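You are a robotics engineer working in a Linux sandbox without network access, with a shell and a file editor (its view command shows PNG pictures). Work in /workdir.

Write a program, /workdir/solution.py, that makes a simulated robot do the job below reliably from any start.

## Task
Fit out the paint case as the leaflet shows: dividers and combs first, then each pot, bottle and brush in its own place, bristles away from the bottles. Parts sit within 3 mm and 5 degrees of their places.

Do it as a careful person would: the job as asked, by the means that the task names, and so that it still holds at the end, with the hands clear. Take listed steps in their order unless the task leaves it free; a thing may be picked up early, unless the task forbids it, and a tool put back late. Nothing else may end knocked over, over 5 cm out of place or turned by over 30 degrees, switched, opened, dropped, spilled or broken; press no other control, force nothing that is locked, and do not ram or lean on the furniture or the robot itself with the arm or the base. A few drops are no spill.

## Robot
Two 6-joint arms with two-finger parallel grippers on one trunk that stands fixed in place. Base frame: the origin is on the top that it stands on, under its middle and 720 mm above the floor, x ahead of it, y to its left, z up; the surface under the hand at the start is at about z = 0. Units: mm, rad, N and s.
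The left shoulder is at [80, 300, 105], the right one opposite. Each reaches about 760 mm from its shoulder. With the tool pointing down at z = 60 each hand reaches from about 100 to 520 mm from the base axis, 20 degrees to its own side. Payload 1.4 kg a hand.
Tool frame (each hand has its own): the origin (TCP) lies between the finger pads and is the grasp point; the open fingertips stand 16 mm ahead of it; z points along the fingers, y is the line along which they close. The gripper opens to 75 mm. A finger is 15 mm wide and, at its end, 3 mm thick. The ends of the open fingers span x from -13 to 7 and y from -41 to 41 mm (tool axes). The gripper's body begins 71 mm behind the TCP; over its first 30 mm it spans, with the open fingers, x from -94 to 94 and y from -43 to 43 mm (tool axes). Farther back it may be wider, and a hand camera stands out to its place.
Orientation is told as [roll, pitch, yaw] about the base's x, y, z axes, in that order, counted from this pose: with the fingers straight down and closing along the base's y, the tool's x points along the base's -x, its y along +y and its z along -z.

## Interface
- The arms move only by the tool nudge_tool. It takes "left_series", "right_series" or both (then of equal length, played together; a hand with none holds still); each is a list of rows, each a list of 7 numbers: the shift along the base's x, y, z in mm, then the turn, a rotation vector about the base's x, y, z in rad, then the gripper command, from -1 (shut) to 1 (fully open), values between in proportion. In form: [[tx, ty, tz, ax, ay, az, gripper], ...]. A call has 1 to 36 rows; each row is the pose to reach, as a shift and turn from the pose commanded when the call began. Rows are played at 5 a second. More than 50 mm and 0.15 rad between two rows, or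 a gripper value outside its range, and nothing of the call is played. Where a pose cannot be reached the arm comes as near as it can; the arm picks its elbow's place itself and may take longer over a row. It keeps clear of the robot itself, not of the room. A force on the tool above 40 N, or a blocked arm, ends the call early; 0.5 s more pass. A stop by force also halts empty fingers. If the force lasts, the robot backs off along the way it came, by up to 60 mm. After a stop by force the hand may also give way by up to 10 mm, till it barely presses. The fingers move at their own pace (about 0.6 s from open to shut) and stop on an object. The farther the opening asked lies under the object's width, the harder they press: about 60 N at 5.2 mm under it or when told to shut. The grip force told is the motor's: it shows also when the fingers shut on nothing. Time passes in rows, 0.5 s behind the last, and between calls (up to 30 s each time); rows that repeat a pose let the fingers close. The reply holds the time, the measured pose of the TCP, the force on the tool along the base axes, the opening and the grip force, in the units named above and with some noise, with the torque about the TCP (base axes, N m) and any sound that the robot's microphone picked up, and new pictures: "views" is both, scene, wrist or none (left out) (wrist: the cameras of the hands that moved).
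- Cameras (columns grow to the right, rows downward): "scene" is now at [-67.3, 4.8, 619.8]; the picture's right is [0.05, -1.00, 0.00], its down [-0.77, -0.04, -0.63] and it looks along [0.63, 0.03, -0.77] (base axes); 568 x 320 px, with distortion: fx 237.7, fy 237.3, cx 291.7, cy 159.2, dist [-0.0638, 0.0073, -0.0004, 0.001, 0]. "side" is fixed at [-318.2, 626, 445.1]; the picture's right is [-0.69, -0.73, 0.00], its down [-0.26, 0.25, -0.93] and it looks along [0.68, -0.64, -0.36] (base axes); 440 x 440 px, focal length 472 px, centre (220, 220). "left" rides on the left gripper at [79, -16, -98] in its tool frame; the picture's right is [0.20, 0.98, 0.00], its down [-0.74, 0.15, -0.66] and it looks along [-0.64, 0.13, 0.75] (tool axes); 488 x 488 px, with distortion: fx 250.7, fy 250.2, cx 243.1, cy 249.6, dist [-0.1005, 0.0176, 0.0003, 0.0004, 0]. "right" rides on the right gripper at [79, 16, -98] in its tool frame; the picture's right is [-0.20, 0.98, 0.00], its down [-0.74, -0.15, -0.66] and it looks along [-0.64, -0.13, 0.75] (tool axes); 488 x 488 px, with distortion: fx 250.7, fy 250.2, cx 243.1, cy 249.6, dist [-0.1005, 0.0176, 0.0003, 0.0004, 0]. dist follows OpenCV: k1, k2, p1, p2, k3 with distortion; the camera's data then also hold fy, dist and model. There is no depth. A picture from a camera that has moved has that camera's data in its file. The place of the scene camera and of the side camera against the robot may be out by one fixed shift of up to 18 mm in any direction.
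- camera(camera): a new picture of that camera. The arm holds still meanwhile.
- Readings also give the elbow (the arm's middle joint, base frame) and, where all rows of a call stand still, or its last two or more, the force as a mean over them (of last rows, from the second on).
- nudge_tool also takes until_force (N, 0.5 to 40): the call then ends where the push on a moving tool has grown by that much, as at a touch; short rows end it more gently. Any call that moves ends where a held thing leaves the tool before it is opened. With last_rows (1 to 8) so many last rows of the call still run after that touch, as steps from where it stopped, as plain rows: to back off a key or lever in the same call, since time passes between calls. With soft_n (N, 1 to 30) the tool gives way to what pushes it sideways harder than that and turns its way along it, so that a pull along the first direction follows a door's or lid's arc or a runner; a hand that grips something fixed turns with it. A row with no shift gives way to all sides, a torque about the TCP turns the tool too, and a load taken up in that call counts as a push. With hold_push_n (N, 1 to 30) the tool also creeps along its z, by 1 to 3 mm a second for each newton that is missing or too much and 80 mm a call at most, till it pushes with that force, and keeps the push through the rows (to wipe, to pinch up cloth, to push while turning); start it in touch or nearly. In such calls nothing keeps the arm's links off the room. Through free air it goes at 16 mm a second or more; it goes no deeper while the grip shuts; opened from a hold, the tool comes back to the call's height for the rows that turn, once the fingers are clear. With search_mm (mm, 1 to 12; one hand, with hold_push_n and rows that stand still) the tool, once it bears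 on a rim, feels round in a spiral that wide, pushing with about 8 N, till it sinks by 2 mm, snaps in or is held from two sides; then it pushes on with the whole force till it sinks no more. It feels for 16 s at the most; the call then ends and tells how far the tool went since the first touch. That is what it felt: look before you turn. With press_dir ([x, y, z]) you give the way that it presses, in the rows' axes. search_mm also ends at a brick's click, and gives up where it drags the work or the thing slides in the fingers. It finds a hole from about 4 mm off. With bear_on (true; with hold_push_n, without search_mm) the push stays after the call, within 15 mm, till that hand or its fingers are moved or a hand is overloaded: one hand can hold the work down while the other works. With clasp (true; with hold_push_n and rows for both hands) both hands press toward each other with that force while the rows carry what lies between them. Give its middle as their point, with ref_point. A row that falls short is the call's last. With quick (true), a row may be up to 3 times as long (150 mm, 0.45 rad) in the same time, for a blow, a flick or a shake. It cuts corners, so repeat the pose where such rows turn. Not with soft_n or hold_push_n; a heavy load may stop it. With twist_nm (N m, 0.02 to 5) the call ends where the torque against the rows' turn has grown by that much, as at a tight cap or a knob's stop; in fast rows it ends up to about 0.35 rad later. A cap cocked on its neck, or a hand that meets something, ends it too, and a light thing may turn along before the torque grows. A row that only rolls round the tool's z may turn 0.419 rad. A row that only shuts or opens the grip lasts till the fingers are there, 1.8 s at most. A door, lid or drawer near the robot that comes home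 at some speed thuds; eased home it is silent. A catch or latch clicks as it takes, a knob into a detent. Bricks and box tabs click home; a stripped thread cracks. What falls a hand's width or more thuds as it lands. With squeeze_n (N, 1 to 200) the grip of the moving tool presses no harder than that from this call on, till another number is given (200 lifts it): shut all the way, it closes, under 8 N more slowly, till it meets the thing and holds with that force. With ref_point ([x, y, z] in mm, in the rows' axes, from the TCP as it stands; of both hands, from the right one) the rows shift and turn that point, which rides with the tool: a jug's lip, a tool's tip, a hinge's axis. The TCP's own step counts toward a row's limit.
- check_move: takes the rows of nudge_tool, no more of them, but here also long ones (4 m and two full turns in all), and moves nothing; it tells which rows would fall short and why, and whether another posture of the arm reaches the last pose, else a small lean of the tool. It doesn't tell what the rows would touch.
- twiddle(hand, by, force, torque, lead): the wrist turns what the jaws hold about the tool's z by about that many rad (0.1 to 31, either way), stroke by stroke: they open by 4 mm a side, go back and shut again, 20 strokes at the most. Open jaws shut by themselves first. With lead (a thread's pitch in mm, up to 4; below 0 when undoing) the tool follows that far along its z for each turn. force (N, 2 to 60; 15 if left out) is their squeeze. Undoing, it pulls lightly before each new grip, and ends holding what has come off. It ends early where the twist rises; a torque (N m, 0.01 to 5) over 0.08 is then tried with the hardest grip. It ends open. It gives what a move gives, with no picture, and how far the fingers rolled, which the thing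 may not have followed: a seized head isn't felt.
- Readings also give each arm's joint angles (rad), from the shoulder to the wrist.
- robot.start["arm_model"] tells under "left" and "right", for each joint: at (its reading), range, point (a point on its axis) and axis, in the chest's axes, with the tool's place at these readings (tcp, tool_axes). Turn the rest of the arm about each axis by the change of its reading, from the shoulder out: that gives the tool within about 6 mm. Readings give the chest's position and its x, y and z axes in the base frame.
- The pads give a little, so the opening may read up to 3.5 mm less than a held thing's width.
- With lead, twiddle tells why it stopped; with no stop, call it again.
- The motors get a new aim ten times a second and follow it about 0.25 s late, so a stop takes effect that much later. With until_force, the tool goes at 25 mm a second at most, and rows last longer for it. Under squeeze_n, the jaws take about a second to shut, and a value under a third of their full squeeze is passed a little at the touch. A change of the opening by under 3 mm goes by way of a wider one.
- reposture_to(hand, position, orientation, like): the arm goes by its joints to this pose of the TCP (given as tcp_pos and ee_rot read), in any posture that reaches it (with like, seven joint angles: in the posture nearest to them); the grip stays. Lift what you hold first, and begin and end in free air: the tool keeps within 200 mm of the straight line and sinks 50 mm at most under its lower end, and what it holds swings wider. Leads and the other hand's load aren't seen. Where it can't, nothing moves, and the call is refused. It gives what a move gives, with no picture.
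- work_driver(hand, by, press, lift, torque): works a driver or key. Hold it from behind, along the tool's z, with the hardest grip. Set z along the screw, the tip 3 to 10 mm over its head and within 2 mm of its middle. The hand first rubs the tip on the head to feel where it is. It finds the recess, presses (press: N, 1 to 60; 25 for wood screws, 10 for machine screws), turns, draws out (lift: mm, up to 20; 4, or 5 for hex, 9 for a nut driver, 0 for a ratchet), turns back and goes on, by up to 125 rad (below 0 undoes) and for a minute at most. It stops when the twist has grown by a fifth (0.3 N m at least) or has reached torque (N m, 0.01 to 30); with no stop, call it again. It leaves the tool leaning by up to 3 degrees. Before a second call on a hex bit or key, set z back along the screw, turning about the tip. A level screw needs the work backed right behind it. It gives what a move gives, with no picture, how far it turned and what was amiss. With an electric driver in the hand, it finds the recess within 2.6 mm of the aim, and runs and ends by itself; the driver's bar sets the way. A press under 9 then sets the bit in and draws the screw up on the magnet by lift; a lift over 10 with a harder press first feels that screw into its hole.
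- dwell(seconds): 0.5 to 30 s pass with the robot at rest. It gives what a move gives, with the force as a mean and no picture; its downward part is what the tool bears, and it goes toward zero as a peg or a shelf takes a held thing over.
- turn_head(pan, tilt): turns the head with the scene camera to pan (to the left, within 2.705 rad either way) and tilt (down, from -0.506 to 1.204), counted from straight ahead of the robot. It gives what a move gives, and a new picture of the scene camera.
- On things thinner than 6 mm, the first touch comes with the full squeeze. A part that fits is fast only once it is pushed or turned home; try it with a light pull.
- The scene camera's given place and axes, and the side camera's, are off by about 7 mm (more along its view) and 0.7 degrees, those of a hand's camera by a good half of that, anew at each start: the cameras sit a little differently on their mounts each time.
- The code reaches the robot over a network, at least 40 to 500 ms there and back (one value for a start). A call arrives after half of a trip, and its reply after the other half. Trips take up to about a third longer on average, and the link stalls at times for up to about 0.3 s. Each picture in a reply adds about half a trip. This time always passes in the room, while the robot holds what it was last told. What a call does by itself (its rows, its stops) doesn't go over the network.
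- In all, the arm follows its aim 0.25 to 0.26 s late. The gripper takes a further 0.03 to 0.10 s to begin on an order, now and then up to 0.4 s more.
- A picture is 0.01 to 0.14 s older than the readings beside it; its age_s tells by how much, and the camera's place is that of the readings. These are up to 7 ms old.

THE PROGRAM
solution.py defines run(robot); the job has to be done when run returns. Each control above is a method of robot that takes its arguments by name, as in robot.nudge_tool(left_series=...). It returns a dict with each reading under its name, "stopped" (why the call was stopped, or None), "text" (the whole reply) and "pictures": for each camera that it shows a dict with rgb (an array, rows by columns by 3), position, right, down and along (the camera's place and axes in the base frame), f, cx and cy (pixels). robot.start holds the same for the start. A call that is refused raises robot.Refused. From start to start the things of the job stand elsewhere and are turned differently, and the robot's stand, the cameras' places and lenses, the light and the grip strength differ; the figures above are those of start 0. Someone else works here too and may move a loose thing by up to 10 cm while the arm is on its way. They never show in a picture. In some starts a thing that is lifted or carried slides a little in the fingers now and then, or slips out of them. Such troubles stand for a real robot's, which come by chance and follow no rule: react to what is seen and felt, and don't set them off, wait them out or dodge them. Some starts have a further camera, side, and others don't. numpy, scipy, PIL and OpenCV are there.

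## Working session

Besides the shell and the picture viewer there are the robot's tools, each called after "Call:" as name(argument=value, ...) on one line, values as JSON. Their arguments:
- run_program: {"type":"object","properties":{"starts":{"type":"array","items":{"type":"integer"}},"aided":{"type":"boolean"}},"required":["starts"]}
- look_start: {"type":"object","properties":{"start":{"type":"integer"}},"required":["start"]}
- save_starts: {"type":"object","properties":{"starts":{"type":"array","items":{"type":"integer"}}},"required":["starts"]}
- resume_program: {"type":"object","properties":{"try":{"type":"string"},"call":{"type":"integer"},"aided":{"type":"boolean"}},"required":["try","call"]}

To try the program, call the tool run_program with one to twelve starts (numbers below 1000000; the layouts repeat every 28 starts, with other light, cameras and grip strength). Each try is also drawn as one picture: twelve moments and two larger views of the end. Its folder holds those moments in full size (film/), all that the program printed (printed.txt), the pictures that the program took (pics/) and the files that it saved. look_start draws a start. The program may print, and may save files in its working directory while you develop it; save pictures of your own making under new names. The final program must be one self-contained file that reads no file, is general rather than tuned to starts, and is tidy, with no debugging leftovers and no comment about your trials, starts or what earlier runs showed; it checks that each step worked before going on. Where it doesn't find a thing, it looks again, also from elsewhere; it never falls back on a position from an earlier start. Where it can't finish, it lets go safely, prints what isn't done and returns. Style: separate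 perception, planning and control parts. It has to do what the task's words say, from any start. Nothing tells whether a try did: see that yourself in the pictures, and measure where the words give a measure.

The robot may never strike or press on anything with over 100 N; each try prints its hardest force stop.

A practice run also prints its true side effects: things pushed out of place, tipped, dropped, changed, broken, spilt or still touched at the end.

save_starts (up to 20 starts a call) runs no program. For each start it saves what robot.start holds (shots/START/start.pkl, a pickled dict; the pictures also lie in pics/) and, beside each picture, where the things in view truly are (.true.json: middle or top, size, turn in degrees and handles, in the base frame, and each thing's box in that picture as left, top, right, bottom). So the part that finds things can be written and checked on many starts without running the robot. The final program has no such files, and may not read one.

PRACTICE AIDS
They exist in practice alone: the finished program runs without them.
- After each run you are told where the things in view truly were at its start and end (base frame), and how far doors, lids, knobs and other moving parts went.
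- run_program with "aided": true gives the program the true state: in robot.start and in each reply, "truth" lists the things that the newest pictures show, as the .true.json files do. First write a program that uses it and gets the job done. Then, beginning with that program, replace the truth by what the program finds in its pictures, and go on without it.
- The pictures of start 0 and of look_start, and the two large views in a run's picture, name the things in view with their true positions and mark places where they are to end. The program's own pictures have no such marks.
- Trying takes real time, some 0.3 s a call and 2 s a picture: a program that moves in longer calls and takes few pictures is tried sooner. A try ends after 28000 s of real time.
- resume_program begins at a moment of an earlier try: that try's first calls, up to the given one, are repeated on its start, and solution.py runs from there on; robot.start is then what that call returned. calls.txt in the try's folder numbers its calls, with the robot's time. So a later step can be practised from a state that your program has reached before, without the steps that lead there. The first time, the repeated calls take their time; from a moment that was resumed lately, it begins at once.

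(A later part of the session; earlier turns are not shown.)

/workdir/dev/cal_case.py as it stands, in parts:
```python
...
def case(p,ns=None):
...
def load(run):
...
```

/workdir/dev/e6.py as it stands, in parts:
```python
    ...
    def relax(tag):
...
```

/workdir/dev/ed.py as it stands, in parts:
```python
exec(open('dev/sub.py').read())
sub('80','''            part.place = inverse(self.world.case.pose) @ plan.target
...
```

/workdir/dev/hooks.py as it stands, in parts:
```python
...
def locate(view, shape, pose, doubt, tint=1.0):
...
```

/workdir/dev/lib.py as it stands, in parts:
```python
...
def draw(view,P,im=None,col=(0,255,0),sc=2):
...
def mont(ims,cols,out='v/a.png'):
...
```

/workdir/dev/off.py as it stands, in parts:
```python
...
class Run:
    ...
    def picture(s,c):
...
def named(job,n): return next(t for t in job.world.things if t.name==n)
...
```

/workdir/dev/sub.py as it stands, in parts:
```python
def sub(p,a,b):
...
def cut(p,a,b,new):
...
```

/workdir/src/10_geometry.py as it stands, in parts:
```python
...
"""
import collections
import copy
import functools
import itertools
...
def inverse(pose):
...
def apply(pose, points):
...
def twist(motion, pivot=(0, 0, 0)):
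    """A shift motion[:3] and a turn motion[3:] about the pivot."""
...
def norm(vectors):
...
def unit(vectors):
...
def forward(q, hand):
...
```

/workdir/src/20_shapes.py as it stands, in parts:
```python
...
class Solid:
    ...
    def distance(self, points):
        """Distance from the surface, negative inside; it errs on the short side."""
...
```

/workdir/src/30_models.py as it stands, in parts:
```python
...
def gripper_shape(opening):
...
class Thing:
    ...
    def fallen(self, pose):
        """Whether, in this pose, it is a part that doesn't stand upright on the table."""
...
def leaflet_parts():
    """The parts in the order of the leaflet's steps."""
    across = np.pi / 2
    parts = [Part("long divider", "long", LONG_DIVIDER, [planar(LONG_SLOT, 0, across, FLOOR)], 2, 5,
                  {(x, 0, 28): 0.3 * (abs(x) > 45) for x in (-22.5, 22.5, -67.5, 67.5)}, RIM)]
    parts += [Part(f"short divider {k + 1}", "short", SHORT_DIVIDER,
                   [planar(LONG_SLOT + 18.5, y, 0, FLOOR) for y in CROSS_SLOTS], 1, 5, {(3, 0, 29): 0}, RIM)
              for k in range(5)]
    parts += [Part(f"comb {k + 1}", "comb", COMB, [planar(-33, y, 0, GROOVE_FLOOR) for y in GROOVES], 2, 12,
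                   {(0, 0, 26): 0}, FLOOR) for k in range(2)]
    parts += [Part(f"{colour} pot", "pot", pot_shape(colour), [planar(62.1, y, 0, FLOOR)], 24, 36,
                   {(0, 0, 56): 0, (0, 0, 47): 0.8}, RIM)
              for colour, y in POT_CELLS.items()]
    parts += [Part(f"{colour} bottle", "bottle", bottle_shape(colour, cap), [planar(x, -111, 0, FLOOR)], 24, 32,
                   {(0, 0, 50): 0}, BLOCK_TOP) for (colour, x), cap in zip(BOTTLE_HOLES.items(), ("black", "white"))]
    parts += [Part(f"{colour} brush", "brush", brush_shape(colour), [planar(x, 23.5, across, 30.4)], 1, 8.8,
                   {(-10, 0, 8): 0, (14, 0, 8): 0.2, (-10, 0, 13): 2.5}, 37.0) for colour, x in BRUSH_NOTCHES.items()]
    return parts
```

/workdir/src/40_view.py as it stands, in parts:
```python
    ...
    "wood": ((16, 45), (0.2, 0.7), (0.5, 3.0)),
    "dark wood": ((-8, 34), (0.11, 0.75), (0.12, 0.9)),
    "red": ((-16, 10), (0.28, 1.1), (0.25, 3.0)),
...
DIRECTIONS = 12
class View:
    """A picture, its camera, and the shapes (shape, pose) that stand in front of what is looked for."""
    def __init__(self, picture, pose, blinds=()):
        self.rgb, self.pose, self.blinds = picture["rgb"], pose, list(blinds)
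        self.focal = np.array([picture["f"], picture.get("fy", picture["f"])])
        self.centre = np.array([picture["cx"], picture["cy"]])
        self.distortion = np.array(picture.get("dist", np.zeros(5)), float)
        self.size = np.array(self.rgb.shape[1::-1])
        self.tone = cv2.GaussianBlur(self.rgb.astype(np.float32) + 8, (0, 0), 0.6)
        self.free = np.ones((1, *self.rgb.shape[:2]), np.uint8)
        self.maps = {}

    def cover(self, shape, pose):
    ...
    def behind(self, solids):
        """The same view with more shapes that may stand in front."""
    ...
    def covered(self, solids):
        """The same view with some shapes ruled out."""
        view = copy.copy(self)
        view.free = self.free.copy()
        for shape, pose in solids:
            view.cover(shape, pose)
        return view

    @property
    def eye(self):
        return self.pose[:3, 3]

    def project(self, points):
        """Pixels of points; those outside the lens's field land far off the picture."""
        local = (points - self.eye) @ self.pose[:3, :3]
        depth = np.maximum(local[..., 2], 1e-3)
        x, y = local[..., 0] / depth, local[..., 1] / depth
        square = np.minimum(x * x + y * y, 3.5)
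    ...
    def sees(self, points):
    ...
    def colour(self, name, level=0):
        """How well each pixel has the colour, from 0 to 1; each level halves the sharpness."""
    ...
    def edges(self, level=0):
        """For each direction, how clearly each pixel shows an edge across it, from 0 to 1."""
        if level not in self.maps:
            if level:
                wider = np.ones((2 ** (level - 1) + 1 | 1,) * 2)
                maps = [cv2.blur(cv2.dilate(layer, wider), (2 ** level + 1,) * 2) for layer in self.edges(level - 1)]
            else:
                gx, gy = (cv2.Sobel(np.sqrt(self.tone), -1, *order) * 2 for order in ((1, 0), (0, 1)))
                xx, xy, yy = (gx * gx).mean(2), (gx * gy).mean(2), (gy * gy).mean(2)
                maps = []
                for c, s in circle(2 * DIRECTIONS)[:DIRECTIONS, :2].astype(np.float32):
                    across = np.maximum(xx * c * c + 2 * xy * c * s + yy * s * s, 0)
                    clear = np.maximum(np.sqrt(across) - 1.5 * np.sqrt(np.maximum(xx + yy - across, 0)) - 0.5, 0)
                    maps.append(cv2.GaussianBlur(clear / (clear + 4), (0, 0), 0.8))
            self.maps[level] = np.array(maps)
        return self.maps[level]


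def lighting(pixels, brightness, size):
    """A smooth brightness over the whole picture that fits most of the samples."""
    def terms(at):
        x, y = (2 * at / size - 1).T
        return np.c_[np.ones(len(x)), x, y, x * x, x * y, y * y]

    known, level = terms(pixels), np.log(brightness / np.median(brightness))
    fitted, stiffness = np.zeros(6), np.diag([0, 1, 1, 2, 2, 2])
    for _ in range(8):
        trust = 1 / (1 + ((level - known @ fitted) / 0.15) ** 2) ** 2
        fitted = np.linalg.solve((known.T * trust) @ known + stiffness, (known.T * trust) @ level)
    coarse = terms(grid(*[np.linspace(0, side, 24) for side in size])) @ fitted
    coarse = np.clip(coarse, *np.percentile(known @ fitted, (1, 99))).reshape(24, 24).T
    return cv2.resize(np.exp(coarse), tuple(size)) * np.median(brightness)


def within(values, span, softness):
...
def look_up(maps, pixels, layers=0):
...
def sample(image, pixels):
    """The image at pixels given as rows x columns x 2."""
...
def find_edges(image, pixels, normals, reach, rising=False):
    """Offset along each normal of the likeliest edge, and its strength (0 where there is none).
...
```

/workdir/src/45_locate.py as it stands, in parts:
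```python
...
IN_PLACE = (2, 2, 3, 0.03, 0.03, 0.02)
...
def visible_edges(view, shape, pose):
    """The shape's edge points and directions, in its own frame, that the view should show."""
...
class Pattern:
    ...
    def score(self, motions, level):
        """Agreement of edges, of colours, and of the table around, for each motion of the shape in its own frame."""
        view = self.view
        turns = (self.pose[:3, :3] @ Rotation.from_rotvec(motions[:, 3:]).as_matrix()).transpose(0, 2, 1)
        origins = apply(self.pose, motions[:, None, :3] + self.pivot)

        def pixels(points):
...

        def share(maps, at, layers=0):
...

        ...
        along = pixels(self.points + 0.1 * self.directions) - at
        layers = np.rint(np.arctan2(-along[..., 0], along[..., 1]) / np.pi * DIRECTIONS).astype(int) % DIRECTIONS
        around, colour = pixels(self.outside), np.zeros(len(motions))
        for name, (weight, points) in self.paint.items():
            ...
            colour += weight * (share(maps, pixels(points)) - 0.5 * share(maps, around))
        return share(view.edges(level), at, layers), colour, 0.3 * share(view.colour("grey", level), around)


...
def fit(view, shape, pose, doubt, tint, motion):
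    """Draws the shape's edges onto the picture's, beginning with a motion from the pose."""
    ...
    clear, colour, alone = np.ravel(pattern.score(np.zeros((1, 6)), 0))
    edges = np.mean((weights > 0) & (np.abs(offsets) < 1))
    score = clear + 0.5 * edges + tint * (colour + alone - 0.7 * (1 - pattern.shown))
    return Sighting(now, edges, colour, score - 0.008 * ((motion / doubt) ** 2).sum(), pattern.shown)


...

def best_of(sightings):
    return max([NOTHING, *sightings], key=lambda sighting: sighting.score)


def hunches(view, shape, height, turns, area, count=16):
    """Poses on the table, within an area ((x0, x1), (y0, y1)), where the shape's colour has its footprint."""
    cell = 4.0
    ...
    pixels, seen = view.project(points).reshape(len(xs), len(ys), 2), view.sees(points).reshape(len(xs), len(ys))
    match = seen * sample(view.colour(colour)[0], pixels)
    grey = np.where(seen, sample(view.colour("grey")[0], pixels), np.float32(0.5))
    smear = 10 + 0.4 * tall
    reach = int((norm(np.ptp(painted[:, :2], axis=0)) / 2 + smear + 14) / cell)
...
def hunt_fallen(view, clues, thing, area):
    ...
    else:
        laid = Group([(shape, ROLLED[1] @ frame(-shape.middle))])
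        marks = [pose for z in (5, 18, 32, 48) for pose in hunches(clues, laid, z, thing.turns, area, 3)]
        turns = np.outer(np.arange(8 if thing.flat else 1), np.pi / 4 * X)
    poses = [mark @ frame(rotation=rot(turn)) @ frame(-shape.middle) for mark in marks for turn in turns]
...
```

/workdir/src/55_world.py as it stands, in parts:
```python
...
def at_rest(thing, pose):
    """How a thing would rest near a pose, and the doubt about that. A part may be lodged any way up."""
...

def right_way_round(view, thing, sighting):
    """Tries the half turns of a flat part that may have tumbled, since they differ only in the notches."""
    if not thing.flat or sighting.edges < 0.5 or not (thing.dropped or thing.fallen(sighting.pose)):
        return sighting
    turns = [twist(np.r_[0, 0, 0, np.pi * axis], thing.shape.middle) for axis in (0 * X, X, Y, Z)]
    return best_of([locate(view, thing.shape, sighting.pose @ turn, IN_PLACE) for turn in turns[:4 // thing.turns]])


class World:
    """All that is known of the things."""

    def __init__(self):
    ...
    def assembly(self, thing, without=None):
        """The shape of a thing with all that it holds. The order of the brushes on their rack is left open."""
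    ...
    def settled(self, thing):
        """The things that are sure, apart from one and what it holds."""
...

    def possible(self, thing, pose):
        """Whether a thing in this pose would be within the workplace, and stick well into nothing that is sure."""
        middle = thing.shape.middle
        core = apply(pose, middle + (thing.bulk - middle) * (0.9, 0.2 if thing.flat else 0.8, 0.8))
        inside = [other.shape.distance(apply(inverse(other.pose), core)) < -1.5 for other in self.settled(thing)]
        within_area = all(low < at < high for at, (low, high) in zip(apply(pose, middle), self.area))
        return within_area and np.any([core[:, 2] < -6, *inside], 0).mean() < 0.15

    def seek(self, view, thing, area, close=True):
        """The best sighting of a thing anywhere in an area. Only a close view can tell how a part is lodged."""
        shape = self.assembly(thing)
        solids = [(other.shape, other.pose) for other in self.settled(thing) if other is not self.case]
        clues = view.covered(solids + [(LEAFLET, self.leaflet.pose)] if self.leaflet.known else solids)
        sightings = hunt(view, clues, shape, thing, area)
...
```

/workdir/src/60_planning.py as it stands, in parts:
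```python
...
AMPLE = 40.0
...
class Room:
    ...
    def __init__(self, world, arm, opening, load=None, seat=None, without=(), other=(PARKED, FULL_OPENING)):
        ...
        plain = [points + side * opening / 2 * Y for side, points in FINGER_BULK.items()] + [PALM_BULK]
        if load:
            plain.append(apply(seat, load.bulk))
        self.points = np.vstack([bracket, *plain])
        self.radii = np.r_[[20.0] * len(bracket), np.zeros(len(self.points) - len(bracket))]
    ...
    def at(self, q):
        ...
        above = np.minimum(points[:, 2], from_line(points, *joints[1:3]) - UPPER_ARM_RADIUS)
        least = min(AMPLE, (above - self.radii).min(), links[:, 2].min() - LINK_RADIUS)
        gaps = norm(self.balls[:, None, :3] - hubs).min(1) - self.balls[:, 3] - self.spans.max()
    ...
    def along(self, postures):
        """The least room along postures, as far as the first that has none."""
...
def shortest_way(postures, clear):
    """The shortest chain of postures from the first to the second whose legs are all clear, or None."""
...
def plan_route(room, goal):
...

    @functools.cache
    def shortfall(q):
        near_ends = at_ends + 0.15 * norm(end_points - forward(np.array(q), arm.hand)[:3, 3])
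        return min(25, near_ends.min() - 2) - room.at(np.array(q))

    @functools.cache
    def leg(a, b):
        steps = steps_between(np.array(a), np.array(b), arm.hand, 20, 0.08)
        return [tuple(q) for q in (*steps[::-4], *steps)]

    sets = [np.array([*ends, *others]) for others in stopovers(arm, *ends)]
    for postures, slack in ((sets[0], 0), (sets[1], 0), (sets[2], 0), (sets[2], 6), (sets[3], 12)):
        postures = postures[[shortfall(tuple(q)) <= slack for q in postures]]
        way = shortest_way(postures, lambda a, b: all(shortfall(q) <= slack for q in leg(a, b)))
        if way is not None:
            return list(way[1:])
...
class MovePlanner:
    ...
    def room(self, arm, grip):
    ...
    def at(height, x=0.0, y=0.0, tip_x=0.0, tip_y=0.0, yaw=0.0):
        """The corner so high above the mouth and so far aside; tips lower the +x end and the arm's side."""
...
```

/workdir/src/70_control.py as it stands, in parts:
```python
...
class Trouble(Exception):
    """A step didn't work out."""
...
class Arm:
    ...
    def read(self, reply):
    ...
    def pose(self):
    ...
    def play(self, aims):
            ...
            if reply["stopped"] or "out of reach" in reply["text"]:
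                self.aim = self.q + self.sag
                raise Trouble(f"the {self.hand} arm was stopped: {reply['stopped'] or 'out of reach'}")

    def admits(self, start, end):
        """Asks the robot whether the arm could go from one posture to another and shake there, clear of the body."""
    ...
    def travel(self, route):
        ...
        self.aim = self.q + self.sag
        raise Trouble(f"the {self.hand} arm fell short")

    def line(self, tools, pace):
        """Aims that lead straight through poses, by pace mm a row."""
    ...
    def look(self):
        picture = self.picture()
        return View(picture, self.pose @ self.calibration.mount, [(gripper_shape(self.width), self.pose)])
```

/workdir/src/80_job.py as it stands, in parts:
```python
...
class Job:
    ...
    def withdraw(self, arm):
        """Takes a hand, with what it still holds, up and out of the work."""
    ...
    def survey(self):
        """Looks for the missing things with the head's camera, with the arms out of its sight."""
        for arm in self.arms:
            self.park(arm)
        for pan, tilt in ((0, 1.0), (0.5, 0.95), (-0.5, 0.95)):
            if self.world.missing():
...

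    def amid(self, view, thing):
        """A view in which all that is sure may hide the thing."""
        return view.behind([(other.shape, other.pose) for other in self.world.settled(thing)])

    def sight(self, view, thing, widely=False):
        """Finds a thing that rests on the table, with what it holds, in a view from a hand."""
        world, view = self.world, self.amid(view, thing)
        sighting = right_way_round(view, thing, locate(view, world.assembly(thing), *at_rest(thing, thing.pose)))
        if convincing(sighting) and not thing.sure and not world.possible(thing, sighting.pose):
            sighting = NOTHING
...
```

```bash
cd /workdir; cat dev/sub.py; cat > /tmp/p.py <<'E'
exec(open('dev/sub.py').read())
sub('70','''        self.aim = self.q + self.sag
        raise Trouble(f"the {self.hand} arm fell short")''','''        raise Trouble(f"the {self.hand} arm fell short")''')
sub('70','''    def admits(self, start, end):''','''    def relax(self):
        """Makes the arm aim at where it is, so that it presses on nothing."""
        reply = self.robot.dwell(seconds=0.5)
        position, orientation, like = (reply[f"{self.hand}_{name}"] for name in ("tcp_pos", "ee_rot", "joint angles"))
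        self.read(reply)
        with contextlib.suppress(self.robot.Refused):
            self.robot.reposture_to(hand=self.hand, position=position, orientation=orientation, like=like)
            self.aim, self.sag = self.q, np.zeros(6)

    def admits(self, start, end):''')
sub('10','import collections\n','import collections\nimport contextlib\n')
sub('80','''        for arm in self.arms:
            self.withdraw(arm)''','''        for arm in self.arms:
            arm.relax()
            self.withdraw(arm)''')
sub('60','''        if load:
            plain.append(apply(seat, load.bulk))
''','''        self.sway = 0.0  # how far a long load's end may swing if it turns in the fingers
        if load:
            plain.append(apply(seat, load.bulk))
            self.sway = 0.16 * max(0.0, norm(plain[-1]).max() - 60)
''')
sub('60','''        least = min(AMPLE, (above''','''        least = min(AMPLE + self.sway, (above''')
cut('60','''    @functools.cache
    def shortfall(q):''','''    @functools.cache
    def leg(a, b):''','''    @functools.cache
    def gaps(q):
        return room.at(np.array(q)), norm(end_points - forward(np.array(q), arm.hand)[:3, 3])

    def clear(q, extra, slack):
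        gap, from_ends = gaps(q)
        return gap + slack >= min(25 + extra, (at_ends + (0.15 + extra / 70) * from_ends).min() - 2)

''')
cut('60','''    for postures, slack in ((sets[0], 0)''','''        if way is not None:''','''    for size, *needs in ((0, room.sway, 0), (1, room.sway, 0), (2, room.sway / 2, 0), (2, 0, 0), (2, 0, 6), (3, 0, 12)):
        postures = sets[size][[clear(tuple(q), *needs) for q in sets[size]]]
        way = shortest_way(postures, lambda a, b: all(clear(q, *needs) for q in leg(a, b)))
''')
sub('30','{(x, 0, 28): 0.3 * (abs(x) > 45)','{(x, 0, 28): 0.6 * (abs(x) > 45)')
E
python /tmp/p.py; sed -n '/^def plan_route/,/return None/p' src/60*; cat dev/lib.py | head -30; cat dev/show.py | head -40
```

```text
def sub(p,a,b):
    import glob
    p=glob.glob('/workdir/src/'+p+'*')[0]
    s=open(p).read(); assert s.count(a)==1,(p,a,s.count(a)); open(p,'w').write(s.replace(a,b))
def cut(p,a,b,new):
    "replace from the start of a up to the start of b"
    import glob
    p=glob.glob('/workdir/src/'+p+'*')[0]
    s=open(p).read(); assert s.count(a)==1,(p,a,s.count(a)); i=s.index(a); j=len(s) if b is None else s.index(b,i+1); open(p,'w').write(s[:i]+new+s[j:])
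def plan_route(room, goal):
    """Postures that lead from where the arm is to the goal by a clear way, or else None.

    Near its ends the way may be as narrow as they are. Where there is no other, a narrower way will do.
    """
    arm, ends = room.arm, (room.arm.q, goal)
    at_ends = np.array([room.at(q) for q in ends])
    end_points = np.array([forward(q, arm.hand)[:3, 3] for q in ends])

    @functools.cache
    def gaps(q):
        return room.at(np.array(q)), norm(end_points - forward(np.array(q), arm.hand)[:3, 3])

    def clear(q, extra, slack):
        gap, from_ends = gaps(q)
        return gap + slack >= min(25 + extra, (at_ends + (0.15 + extra / 70) * from_ends).min() - 2)

    @functools.cache
    def leg(a, b):
        steps = steps_between(np.array(a), np.array(b), arm.hand, 20, 0.08)
        return [tuple(q) for q in (*steps[::-4], *steps)]

    sets = [np.array([*ends, *others]) for others in stopovers(arm, *ends)]
    for size, *needs in ((0, room.sway, 0), (1, room.sway, 0), (2, room.sway / 2, 0), (2, 0, 0), (2, 0, 6), (3, 0, 12)):
        postures = sets[size][[clear(tuple(q), *needs) for q in sets[size]]]
        way = shortest_way(postures, lambda a, b: all(clear(q, *needs) for q in leg(a, b)))
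        if way is not None:
            return list(way[1:])
    return None
import glob,pickle,sys,json,os,time
for _f in sorted(glob.glob('/workdir/src/*.py')): exec(compile(open(_f).read(),_f,'exec'))
np.set_printoptions(precision=2,suppress=True,linewidth=200)
def readpose(r,h): return frame(r[h+'_tcp_pos'],Rotation.from_euler('xyz',r[h+'_ee_rot']).as_matrix()@POINTING_DOWN)
def campose(p):
    u,_,v=np.linalg.svd(np.array([p['right'],p['down'],p['along']]).T); return frame(p['position'],u@v)
def draw(view,P,im=None,col=(0,255,0),sc=2):
    if im is None: im=cv2.resize(view.rgb[...,::-1],None,fx=sc,fy=sc,interpolation=cv2.INTER_CUBIC)
    for u in view.project(P):
        if view.contains(u,0): cv2.circle(im,tuple(int(round(v)) for v in ((u+.5)*sc-.5)*16),14,col,-1,cv2.LINE_AA,4)
    return im
def mont(ims,cols,out='v/a.png'):
    H=max(i.shape[0] for i in ims);W=max(i.shape[1] for i in ims)
    ims=[cv2.copyMakeBorder(np.ascontiguousarray(i),0,H-i.shape[0],0,W-i.shape[1],0) for i in ims]
    while len(ims)%cols: ims.append(ims[0]*0)
    cv2.imwrite(out,np.vstack([np.hstack(ims[i:i+cols]) for i in range(0,len(ims),cols)]))
# python dev/show.py run scale cols call... : pictures with the best fits drawn (rotated upright)
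import sys,pickle,glob,cv2,numpy as np
run=sorted(glob.glob('/workdir/runs/'+sys.argv[1]+'*'),key=len)[0]; sc=float(sys.argv[2]); cols=int(sys.argv[3]); L=pickle.load(open(run+'/log.pkl','rb'))
shots=[c for c,n,kw,r in L['replies'] if r['pictures'] and n!='start']
files=sorted((f for f in glob.glob(run+'/pics/*.png') if not f.split('/')[-1].startswith('000_')),key=lambda f:int(f.split('/')[-1].split('_')[0]))[-len(shots):]
ims=[]
for a in sys.argv[4:] or shots:
    a=str(a); plain=a.endswith('p'); a=a.rstrip('p'); crop=None
    if ':' in a: a,*crop=a.split(':'); crop=[int(c) for c in crop]
    c=int(a); im=cv2.imread(files[shots.index(c)]); wrist=im.shape[0]==im.shape[1]
    im=cv2.resize(im,None,fx=sc,fy=sc,interpolation=cv2.INTER_CUBIC if sc>1 else cv2.INTER_AREA)
    for k,(cc,score,px) in enumerate([f for f in L['fits'] if f[0]==c and not plain]):
        for u in px: cv2.circle(im,tuple(int(round(v)) for v in ((u+.5)*sc-.5)*16),12,[(0,255,0),(255,0,255),(0,255,255),(255,255,0)][k%4],-1,cv2.LINE_AA,4)
    if wrist: im=np.ascontiguousarray(im[::-1,::-1])
    if crop: x,y,w=[int(v*sc) for v in crop]; im=np.ascontiguousarray(im[y:y+w,x:x+w])
    cv2.putText(im,str(c),(4,16),0,.6,(0,0,255),2); ims.append(im)
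H=max(i.shape[0] for i in ims);W=max(i.shape[1] for i in ims)
ims=[cv2.copyMakeBorder(i,0,H-i.shape[0],0,W-i.shape[1],0) for i in ims]
while len(ims)%cols: ims.append(ims[0]*0)
cv2.imwrite('/workdir/v/a.png',np.vstack([np.hstack(ims[i:i+cols]) for i in range(0,len(ims),cols)]))
```

```bash
cd /workdir; export OMP_NUM_THREADS=1 OPENBLAS_NUM_THREADS=1; cat > dev/way.py <<'E'
exec(open('dev/off.py').read())
def support(view, shape, pose, tol=1.0, least=0):
    points, directions = visible_edges(view, shape, pose)
    if len(points)<5: return -99
    pixels, normals, scale = view.normals(apply(pose, points), directions @ pose[:3, :3].T)
    offsets, strength = find_edges(view.tone, pixels, normals, 2)
    return np.where((strength > least) & (np.abs(offsets) < tol), 1, -1) @ scale
rows=[]
for name in sys.argv[1:]:
    r=Run(name)
    for c in [c for c in r.looks if 50<c<330][::2]:
        job,arm,view=r.at(c); w=job.world
        for n in ('long divider','short divider 1','short divider 4','comb 1','comb 2'):
            p=named(job,n)
            if not p.known or p.holder in job.arms: continue
            if norm(p.pose[:3,3]-view.eye)>300 or view.sees(apply(p.pose,p.bulk)).mean()<0.6: continue
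            v=job.amid(view,p); base=p.holder or p
            if p.holder:
                if not job.sight(view,base): continue
                v=view.behind([(w.assembly(base,p),base.pose)]); s=locate(v,p.shape,p.pose,IN_PLACE)
            else: s=locate(v,p.shape,*at_rest(p,p.pose))
            if s.edges<0.65: continue
            turns = [twist(np.r_[0, 0, 0, np.pi * axis], p.shape.middle) for axis in (0 * X, X, Y, Z)][:4//p.turns]
            S=[fit(v,p.shape,s.pose@t,np.array(IN_PLACE),1,np.zeros(6)) for t in turns]
            if any(x.pose is None for x in S): continue
            A=np.array([[x.score*100,x.edges*100,support(v,p.shape,x.pose),support(v,p.shape,x.pose,1,3),support(v,p.shape,x.pose,.7,2)] for x in S])
            face=abs(unit(apply(inverse(s.pose),view.eye)-p.shape.middle)[1])
            print(name,c,n,'face %.2f'%face,(A[0]-A[1:].max(0)).round(0),flush=True)
E
(python dev/way.py 031_start28 031_start33 > /tmp/w1.txt &  python dev/way.py 031_start30 031_start36 > /tmp/w2.txt; wait); cat /tmp/w1.txt /tmp/w2.txt | cut -d' ' -f3- | sed 's/divider //;s/short [0-9]/short/;s/comb [0-9]/comb/' | sort | awk 'NR%2==0' | pr -2 -t -w 130
```

```text
comb face 0.09 [  7.   9. 106. 107. 103.]			 long face 0.67 [ 3.  0. -1. -1. -1.]
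comb face 0.09 [14.  3. 77. 68. 73.]				 long face 0.70 [ 5.  0. -3. -3. -3.]
comb face 0.21 [ 11.  24. 147. 142. 151.]			 long face 0.73 [ 1.  0. -1. -1. -1.]
comb face 0.27 [ 11.  21. 108.	99. 104.]			 short face 0.05 [ 4.  5. -8. -3. -3.]
comb face 0.28 [ 1. 12. 72. 83. 59.]				 short face 0.09 [2. 4. 5. 5. 7.]
comb face 0.29 [ 30.  26. 156. 143. 154.]			 short face 0.11 [-1.  0.  1.  1.  7.]
comb face 0.34 [ 30.  21. 104. 105. 113.]			 short face 0.11 [5. 0. 2. 2. 9.]
comb face 0.38 [ 40.  26. 165. 186. 171.]			 short face 0.12 [0. 3. 9. 9. 9.]
comb face 0.46 [ 31.  27. 177. 197. 177.]			 short face 0.18 [ 2.  2. -2.  2. -2.]
comb face 0.47 [ 38.  24. 142. 173. 175.]			 short face 0.19 [ 1.  5. 11. 13. 11.]
comb face 0.52 [ 20.  -2.  59. 111.  89.]			 short face 0.25 [ 2.  4.  9. 12. 11.]
comb face 0.54 [ 41.  23. 122. 140. 138.]			 short face 0.26 [ 1.  3.  1. 10. 13.]
comb face 0.57 [ 33.  30. 165. 176. 161.]			 short face 0.27 [ 5.  4. 10. 13. 11.]
comb face 0.61 [ 25.   9. 107. 123. 109.]			 short face 0.28 [ 3.  1. -0.  3.  3.]
comb face 0.65 [ 20.  23. 130. 131. 112.]			 short face 0.28 [2. 1. 2. 4. 5.]
comb face 0.68 [ 52.  29. 182. 189. 162.]			 short face 0.29 [5. 2. 0. 2. 2.]
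comb face 0.71 [ 34.  13. 110. 118.  99.]			 short face 0.31 [ 2.  1. -4. -3. -1.]
comb face 0.75 [31.  1. 62. 59. 43.]				 short face 0.32 [3. 2. 0. 3. 2.]
long face 0.02 [-11.  -2.  58.	53.  69.]			 short face 0.35 [ 1.  1. -4.  2.  2.]
long face 0.11 [ 10.   7. 100.	95.  97.]			 short face 0.38 [ 1.  1. -2. -0. -0.]
long face 0.16 [-6.  3. -1.  1.	 7.]				 short face 0.39 [ 2.  1. -0.  3.  3.]
long face 0.21 [-5. -5. 17. 19.	 8.]				 short face 0.42 [ 3.  3.  2.  7. 12.]
long face 0.31 [  4.   7.   4.	 9. -14.]			 short face 0.46 [ 6.  6. 15. 19. 19.]
long face 0.34 [ 13.  16. 131. 129. 127.]			 short face 0.48 [ 5.  1. -1. -1.  2.]
long face 0.36 [ 0.  8. 36. 39. 33.]				 short face 0.51 [5. 2. 1. 1. 1.]
long face 0.37 [  7.  13. 112. 103. 104.]			 short face 0.56 [ 3.  1. -4.  1. -0.]
long face 0.40 [ 17.  21. 170. 178. 163.]			 short face 0.59 [ 3.  5. 11. 12. 14.]
long face 0.41 [ 2.  1. 24. 32. 32.]				 short face 0.60 [ 2.  0. -0. -0. -0.]
long face 0.41 [13. 14. 84. 92. 67.]				 short face 0.64 [ 1.  4.  6. 11.  7.]
long face 0.44 [ 9.  3. 46. 53. 47.]				 short face 0.65 [-5.  0. -0. -0. -0.]
long face 0.45 [ 23.  15. 140. 152. 118.]			 short face 0.68 [ 7.  9. 17. 17. 10.]
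long face 0.51 [ 9.  5. 37. 49. 46.]				 short face 0.70 [ 1.  0. -0. -0. -0.]
long face 0.58 [-1.  0. -1. -1. -1.]				 short face 0.73 [ 1.  0. -2. -0. -0.]
long face 0.64 [ 22.  19. 142. 169. 115.]			 short face 0.75 [-1.  0. -0. -0.  2.]
```

```bash
cd /workdir; export OMP_NUM_THREADS=1 OPENBLAS_NUM_THREADS=1; cat > /tmp/p.py <<'E'
exec(open('dev/sub.py').read())
cut('55','def right_way_round','class World:','''def right_way_round(view, thing, sighting):
    """Tries the half turns of a flat part that may have tumbled. They differ only in the notches, which may be hidden."""
    if not thing.flat or sighting.edges < 0.5 or not (thing.dropped or thing.fallen(sighting.pose)):
        return sighting
    turns = [twist(np.r_[0, 0, 0, np.pi * axis], thing.shape.middle) for axis in (X, Y, Z)[:4 // thing.turns - 1]]
    others = [locate(view, thing.shape, sighting.pose @ turn, IN_PLACE) for turn in turns]
    return max([sighting, *(other for other in others if other.edges > 0.5)],
               key=lambda seen: support(view, thing.shape, seen.pose) + 8 * (seen is sighting))


''')
sub('45','''def best_of(sightings):''','''def support(view, shape, pose):
    """By how much length in the picture the edges of a shape that show outweigh those that should and don't."""
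    points, directions = visible_edges(view, shape, pose)
    pixels, normals, length = view.normals(apply(pose, points), directions @ pose[:3, :3].T)
    offsets, strength = find_edges(view.tone, pixels, normals, 2)
    return np.where((strength > 2) & (np.abs(offsets) < 0.8), 1, -1) @ length


def best_of(sightings):''')
sub('45','''        layers = np.rint(np.arctan2(-along[..., 0], along[..., 1]) / np.pi * DIRECTIONS).astype(int) % DIRECTIONS
''','')
sub('45','''        return share(view.edges(level), at, layers), colour,''','''        return share(view.edges(level), at, layer_of(along)), colour,''')
sub('40','''def lighting(pixels''','''def layer_of(along):
    """Which of the directions an edge has that runs along so in the picture."""
    return np.rint(np.arctan2(-along[..., 0], along[..., 1]) / np.pi * DIRECTIONS).astype(int) % DIRECTIONS


def lighting(pixels''')
sub('40','''        self.maps = {}
''','''        self.fresh = np.ones((DIRECTIONS, *self.rgb.shape[:2]), np.uint8)  # where edges aren't accounted for
        self.maps = {}
''')
sub('40','''    @property
    def eye(self):''','''    def without_edges(self, points, directions):
        """The same view with some edges accounted for."""
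        view = copy.copy(self)
        view.fresh, view.maps = self.fresh.copy(), {}
        ends = np.stack([self.project(points + 2 * side * directions) for side in (-1, 1)], 1)
        for (a, b), layer in zip(np.rint(ends).astype(int), layer_of(ends[:, 1] - ends[:, 0])):
            for near in (-1, 0, 1):
                cv2.line(view.fresh[(layer + near) % DIRECTIONS], a, b, 0, 4)
        return view

    @property
    def eye(self):''')
sub('40','''            self.maps[level] = np.array(maps)''','''                maps = maps * self.fresh
            self.maps[level] = np.array(maps)''')
sub('45','''    edges = np.mean((weights > 0) & (np.abs(offsets) < 1))
''','''    pixels, normals, _ = view.normals(apply(now, points), directions @ now[:3, :3].T)
    fresh = look_up(view.fresh, pixels, layer_of(normals[:, ::-1] * (1, -1)))
    edges = np.mean(fresh * (weights > 0) * (np.abs(offsets) < 1)) / max(fresh.mean(), 0.75)
''')
E
python /tmp/p.py; cat > /tmp/a.py <<'E'
exec(open('dev/off.py').read())
ims=[]
for name,cs in (('034_start12',(902,945)),('034_start14',(1055,1122)),):
    r=Run(name)
    for c in cs:
        job,arm,view=r.at(c); w=job.world; p=named(job,'comb 1')
        A=w.assembly(w.case,p); s=locate(view,A,*at_rest(w.case,w.case.pose)); print(s.edges)
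        P,D=visible_edges(view,A,s.pose)
        v=job.amid(view,p).without_edges(apply(s.pose,P),D@s.pose[:3,:3].T)
        g=lambda m: cv2.cvtColor((np.clip(m,0,1)*255).astype(np.uint8),cv2.COLOR_GRAY2BGR)[::-1,::-1][150:]
        ims+=[view.rgb[::-1,::-1,::-1][150:],g(v.colour('dark wood')[0]),g(v.edges(0).max(0)*1.3)]
mont(ims,3)
E
python /tmp/a.py; grep -E "sight|plan|TROU|found|swept" runs/031_start38/log.txt | tail -12
```

```text
0.8668523676880223
0.8910976663785652
0.8927152317880794
0.9205479452054794
302 found comb 2 [263.87  52.82   0.41] 0.84 1.42
317 found comb 2 [ 256.97 -144.12    1.18] 0.81 1.36
346 found comb 2 [297.33 131.54   0.02] 0.88 1.48
360 TROUBLE comb 2 the comb 2 is nowhere to be seen
371 plan comb 2 None inf False None
371 TROUBLE comb 2 the comb 2 is out of reach
375 plan comb 2 None inf False None
375 TROUBLE comb 2 the comb 2 is out of reach
378 plan comb 2 None inf False None
378 TROUBLE comb 2 the comb 2 is out of reach
381 plan comb 2 None inf False None
381 TROUBLE comb 2 the comb 2 is out of reach
```

View /workdir/v/a.png

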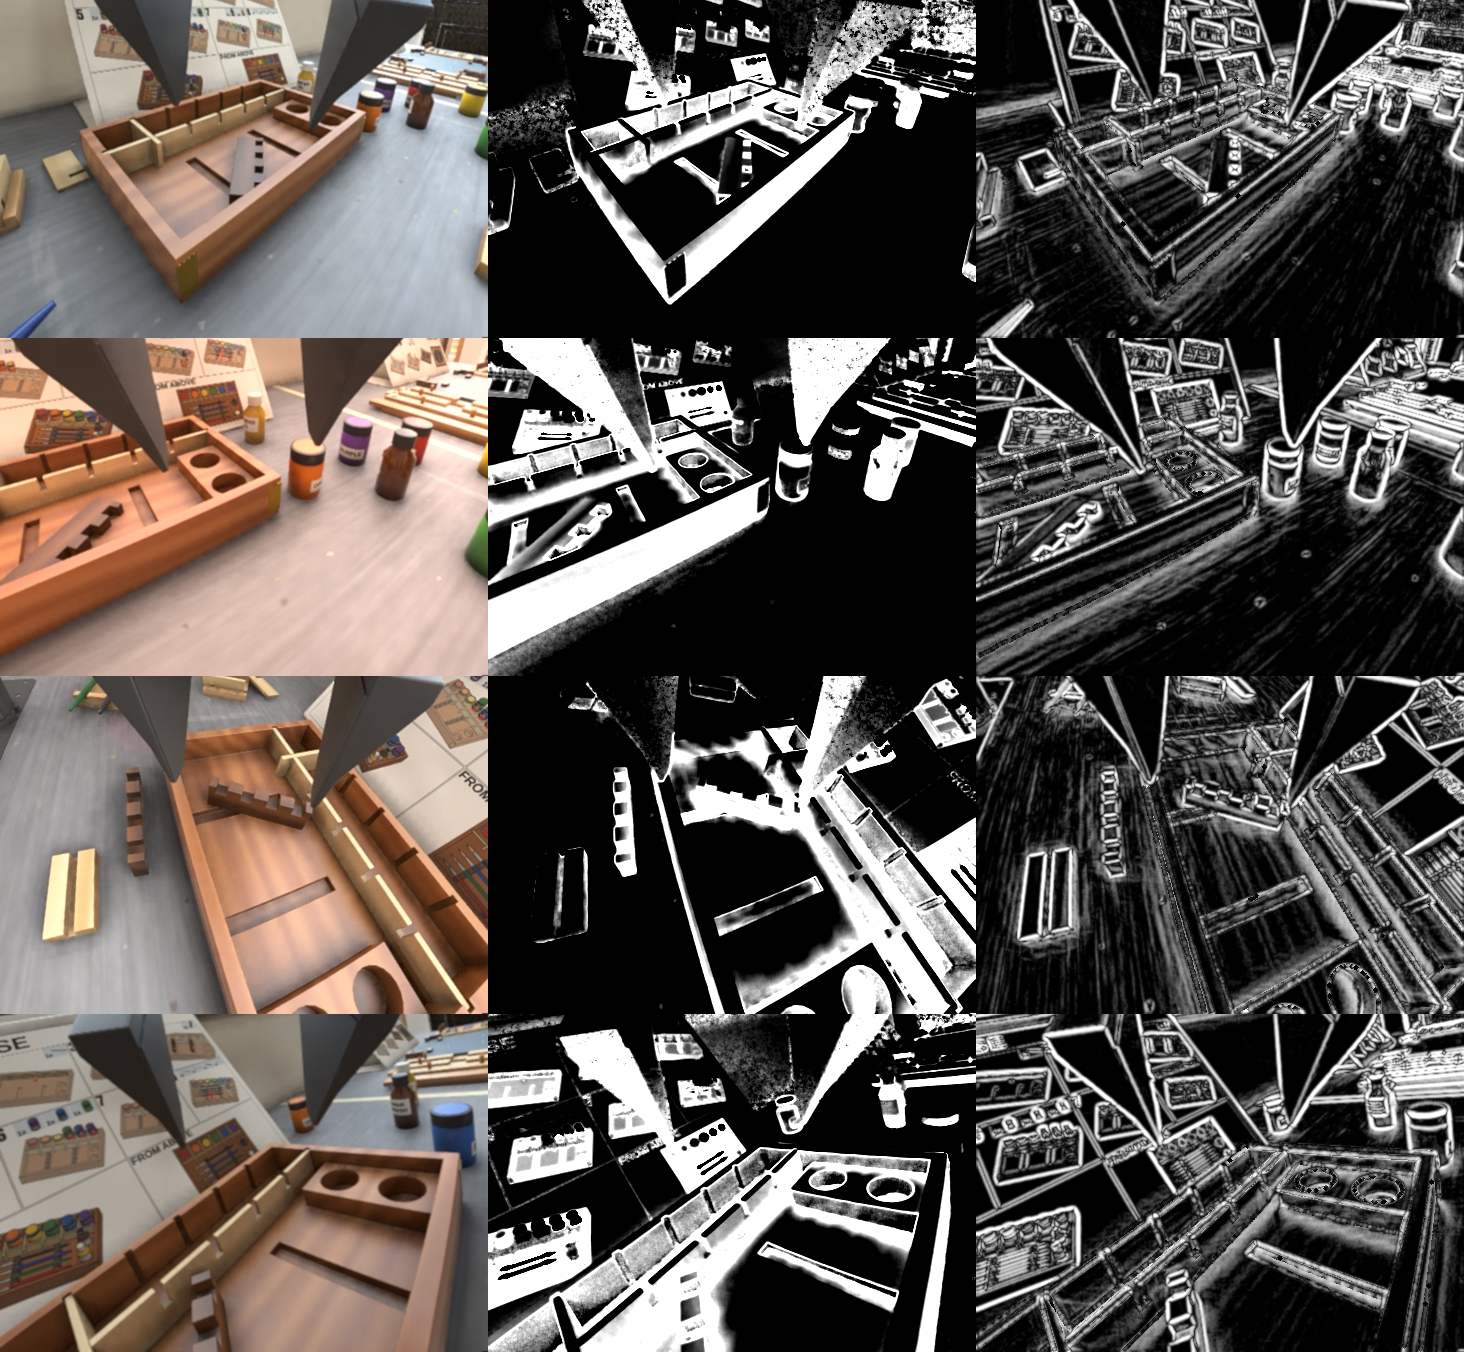

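```bash
cd /workdir; export OMP_NUM_THREADS=1 OPENBLAS_NUM_THREADS=1; cat > /tmp/p.py <<'E'
exec(open('dev/sub.py').read())
sub('45','''def hunches(view, shape, height, turns, area, count=16):
    """Poses on the table, within an area ((x0, x1), (y0, y1)), where the shape's colour has its footprint."""''',
'''def hunches(view, shape, height, turns, area, count=16, by_edges=False):
    """Poses at a height, within an area ((x0, x1), (y0, y1)), where the shape's footprint has its colour, or has edges."""''')
sub('45','''    match = seen * sample(view.colour(colour)[0], pixels)
    grey = np.where(seen, sample(view.colour("grey")[0], pixels), np.float32(0.5))
''','''    match = seen * sample(view.busy() if by_edges else view.colour(colour)[0], pixels)
    grey = np.where(seen & (not by_edges), sample(view.colour("grey")[0], pixels), np.float32(0.5))
''')
sub('45','''        marks = [pose for z in (5, 18, 32, 48) for pose in hunches(clues, laid, z, thing.turns, area, 3)]
''','''        marks = [pose for z in (5, 18, 32, 48) for by_edges in (False, True)
                 for pose in hunches(clues, laid, z, thing.turns, area, 2, by_edges)]
''')
sub('40','''

def layer_of(along):''','''
    def busy(self):
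        """How thickly clear edges that aren't accounted for lie around each pixel."""
        clear = within(self.edges().max(0), (0.5, 9), 0.25) * cv2.erode(self.free[0], np.ones((7, 7)))
        return cv2.GaussianBlur(clear, (0, 0), 3)


def layer_of(along):''')
sub('70','''        return View(picture, self.pose @ self.calibration.mount, [(gripper_shape(self.width), self.pose)])''',
'''        return View(picture, self.pose @ self.calibration.mount, [(gripper_shape(self.width), self.pose)])''')
cut('80','    def amid(self','    def sight(self','''    def amid(self, view, thing):
        """A view in which all that is sure may hide the thing. If it was dropped, the case's edges don't count."""
        world, case = self.world, self.world.case
        if thing.dropped and self.sight(view, case):
            points, directions = visible_edges(view, world.assembly(case, thing), case.pose)
            view = view.without_edges(apply(case.pose, points), directions @ case.pose[:3, :3].T)
        return view.behind([(other.shape, other.pose) for other in world.settled(thing)])

''')
cut('55','    def possible(self','    def seek(self','''    def possible(self, thing, pose):
        """Whether a thing in this pose would be within the workplace, rest on something, and stick into nothing."""
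        def gaps(points):
            solids = [(other.shape, inverse(other.pose)) for other in self.settled(thing)]
            return np.min([points[:, 2] + 4.5, *(shape.distance(apply(back, points)) for shape, back in solids)], 0)

        middle = thing.shape.middle
        core = apply(pose, middle + (thing.bulk - middle) * (0.9, 0.2 if thing.flat else 0.8, 0.8))
        within_area = all(low < at < high for at, (low, high) in zip(apply(pose, middle), self.area))
        resting = not thing.kind or gaps(apply(pose, thing.bulk)).min() < 14
        return within_area and resting and np.mean(gaps(core) < -1.5) < 0.15

''')
E
python /tmp/p.py; cat > dev/lodged.py <<'E'
exec(open('dev/off.py').read())
CASES={'a':[('034_start12','comb 1',(902,919,935,945,948)),('034_start14','short divider 2',(595,598,601)),('034_start13','long divider',(130,133))],
'b':[('034_start14','comb 1',(1055,1077,1096,1115,1118,1122,1147,1176,1203)),('034_start15','long divider',(132,138,144,150))]}
ims=[]
for name,n,cs in CASES[sys.argv[1]]:
    r=Run(name)
    for c in cs:
        job,arm,view=r.at(c); w=job.world; p=named(job,n); t=time.time()
        T=[np.array(x['centre']) for x in r.R[c]['truth'] if n.split()[0] in x['name']]
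        before=p.pose; ok=job.sight(view,p,widely=True); m=apply(p.pose,p.shape.middle)
        print(name,c,n,ok,m,p.pose[:3,2],'off %.0f'%min(norm(m-x) for x in T),'%.0fs'%(time.time()-t),flush=True)
        ims.append(draw(view,apply(p.pose,visible_edges(view,p.shape,p.pose)[0]),col=(0,255,0) if ok else (0,0,255),sc=1)[::-1,::-1][130:])
mont(ims,4,'v/%s.png'%sys.argv[1])
E
(python dev/lodged.py a > /tmp/w1.txt 2>&1 & python dev/lodged.py b > /tmp/w2.txt 2>&1; wait); cat /tmp/w1.txt /tmp/w2.txt
```

```text
034_start12 902 comb 1 False [371.57  64.65  19.46] [ 0. -0.  1.] off 31 12s
034_start12 919 comb 1 False [296.07 -38.27  59.23] [ 0.51  0.32 -0.8 ] off 107 13s
034_start12 935 comb 1 True [ 327.85 -180.69   51.17] [ 0.79  0.61 -0.  ] off 221 12s
034_start12 945 comb 1 True [ 362.9  -199.94    8.31] [-0.27  0.25 -0.93] off 235 13s
034_start12 948 comb 1 False [316.63 -90.14  12.6 ] [ 0.64 -0.1  -0.76] off 134 12s
034_start14 595 short divider 2 True [465.58 339.68  10.58] [-0.76  0.13  0.63] off 18 18s
034_start14 598 short divider 2 True [460.38 336.97  12.19] [-0.55 -0.37  0.75] off 13 19s
034_start14 601 short divider 2 True [465.03 317.68  12.56] [-0.51 -0.71  0.49] off 26 20s
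034_start13 130 long divider True [426.7  213.38  31.38] [1.   0.04 0.  ] off 4 19s
034_start13 133 long divider True [421.71 195.46  18.  ] [ 0.59  0.12 -0.8 ] off 20 19s
034_start14 1055 comb 1 False [335.17  94.14  19.73] [ 0. -0.  1.] off 17 12s
034_start14 1077 comb 1 False [419.65 -25.89  43.87] [ 0.7  -0.02 -0.72] off 133 12s
034_start14 1096 comb 1 False [419.1  -11.45  63.87] [ 0.81 -0.27 -0.53] off 125 11s
034_start14 1115 comb 1 True [353.    11.73  46.33] [-0.88  0.47  0.04] off 76 13s
034_start14 1118 comb 1 True [433.82   3.85  38.47] [ 0.67 -0.25 -0.7 ] off 119 14s
034_start14 1122 comb 1 False [417.05  -5.94  61.17] [ 0.88  0.   -0.47] off 119 11s
034_start14 1147 comb 1 True [350.27  78.26  32.62] [-0.03  0.    1.  ] off 9 14s
034_start14 1176 comb 1 True [348.38  86.31  14.14] [-0.  0. -1.] off 13 12s
034_start14 1203 comb 1 True [349.03  86.43  22.96] [-0.02  0.    1.  ] off 5 12s
034_start15 132 long divider True [249.48 182.72  15.13] [-0. -0.  1.] off 4 5s
034_start15 138 long divider True [248.53 252.52  23.07] [ 0.11 -0.03 -0.99] off 72 18s
034_start15 144 long divider True [254.69 183.58  10.24] [-0.5   0.07  0.86] off 10 21s
034_start15 150 long divider True [249.77 240.74  19.96] [ 0.14 -0.05 -0.99] off 60 18s
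```

```bash
cd /workdir; python -c "
import cv2,numpy as np
a=cv2.imread('v/a.png');b=cv2.imread('v/b.png');cv2.imwrite('v/c.png',cv2.resize(np.vstack([a,b]),None,fx=.8,fy=.8,interpolation=cv2.INTER_AREA))"
```

```text
(no output)
```

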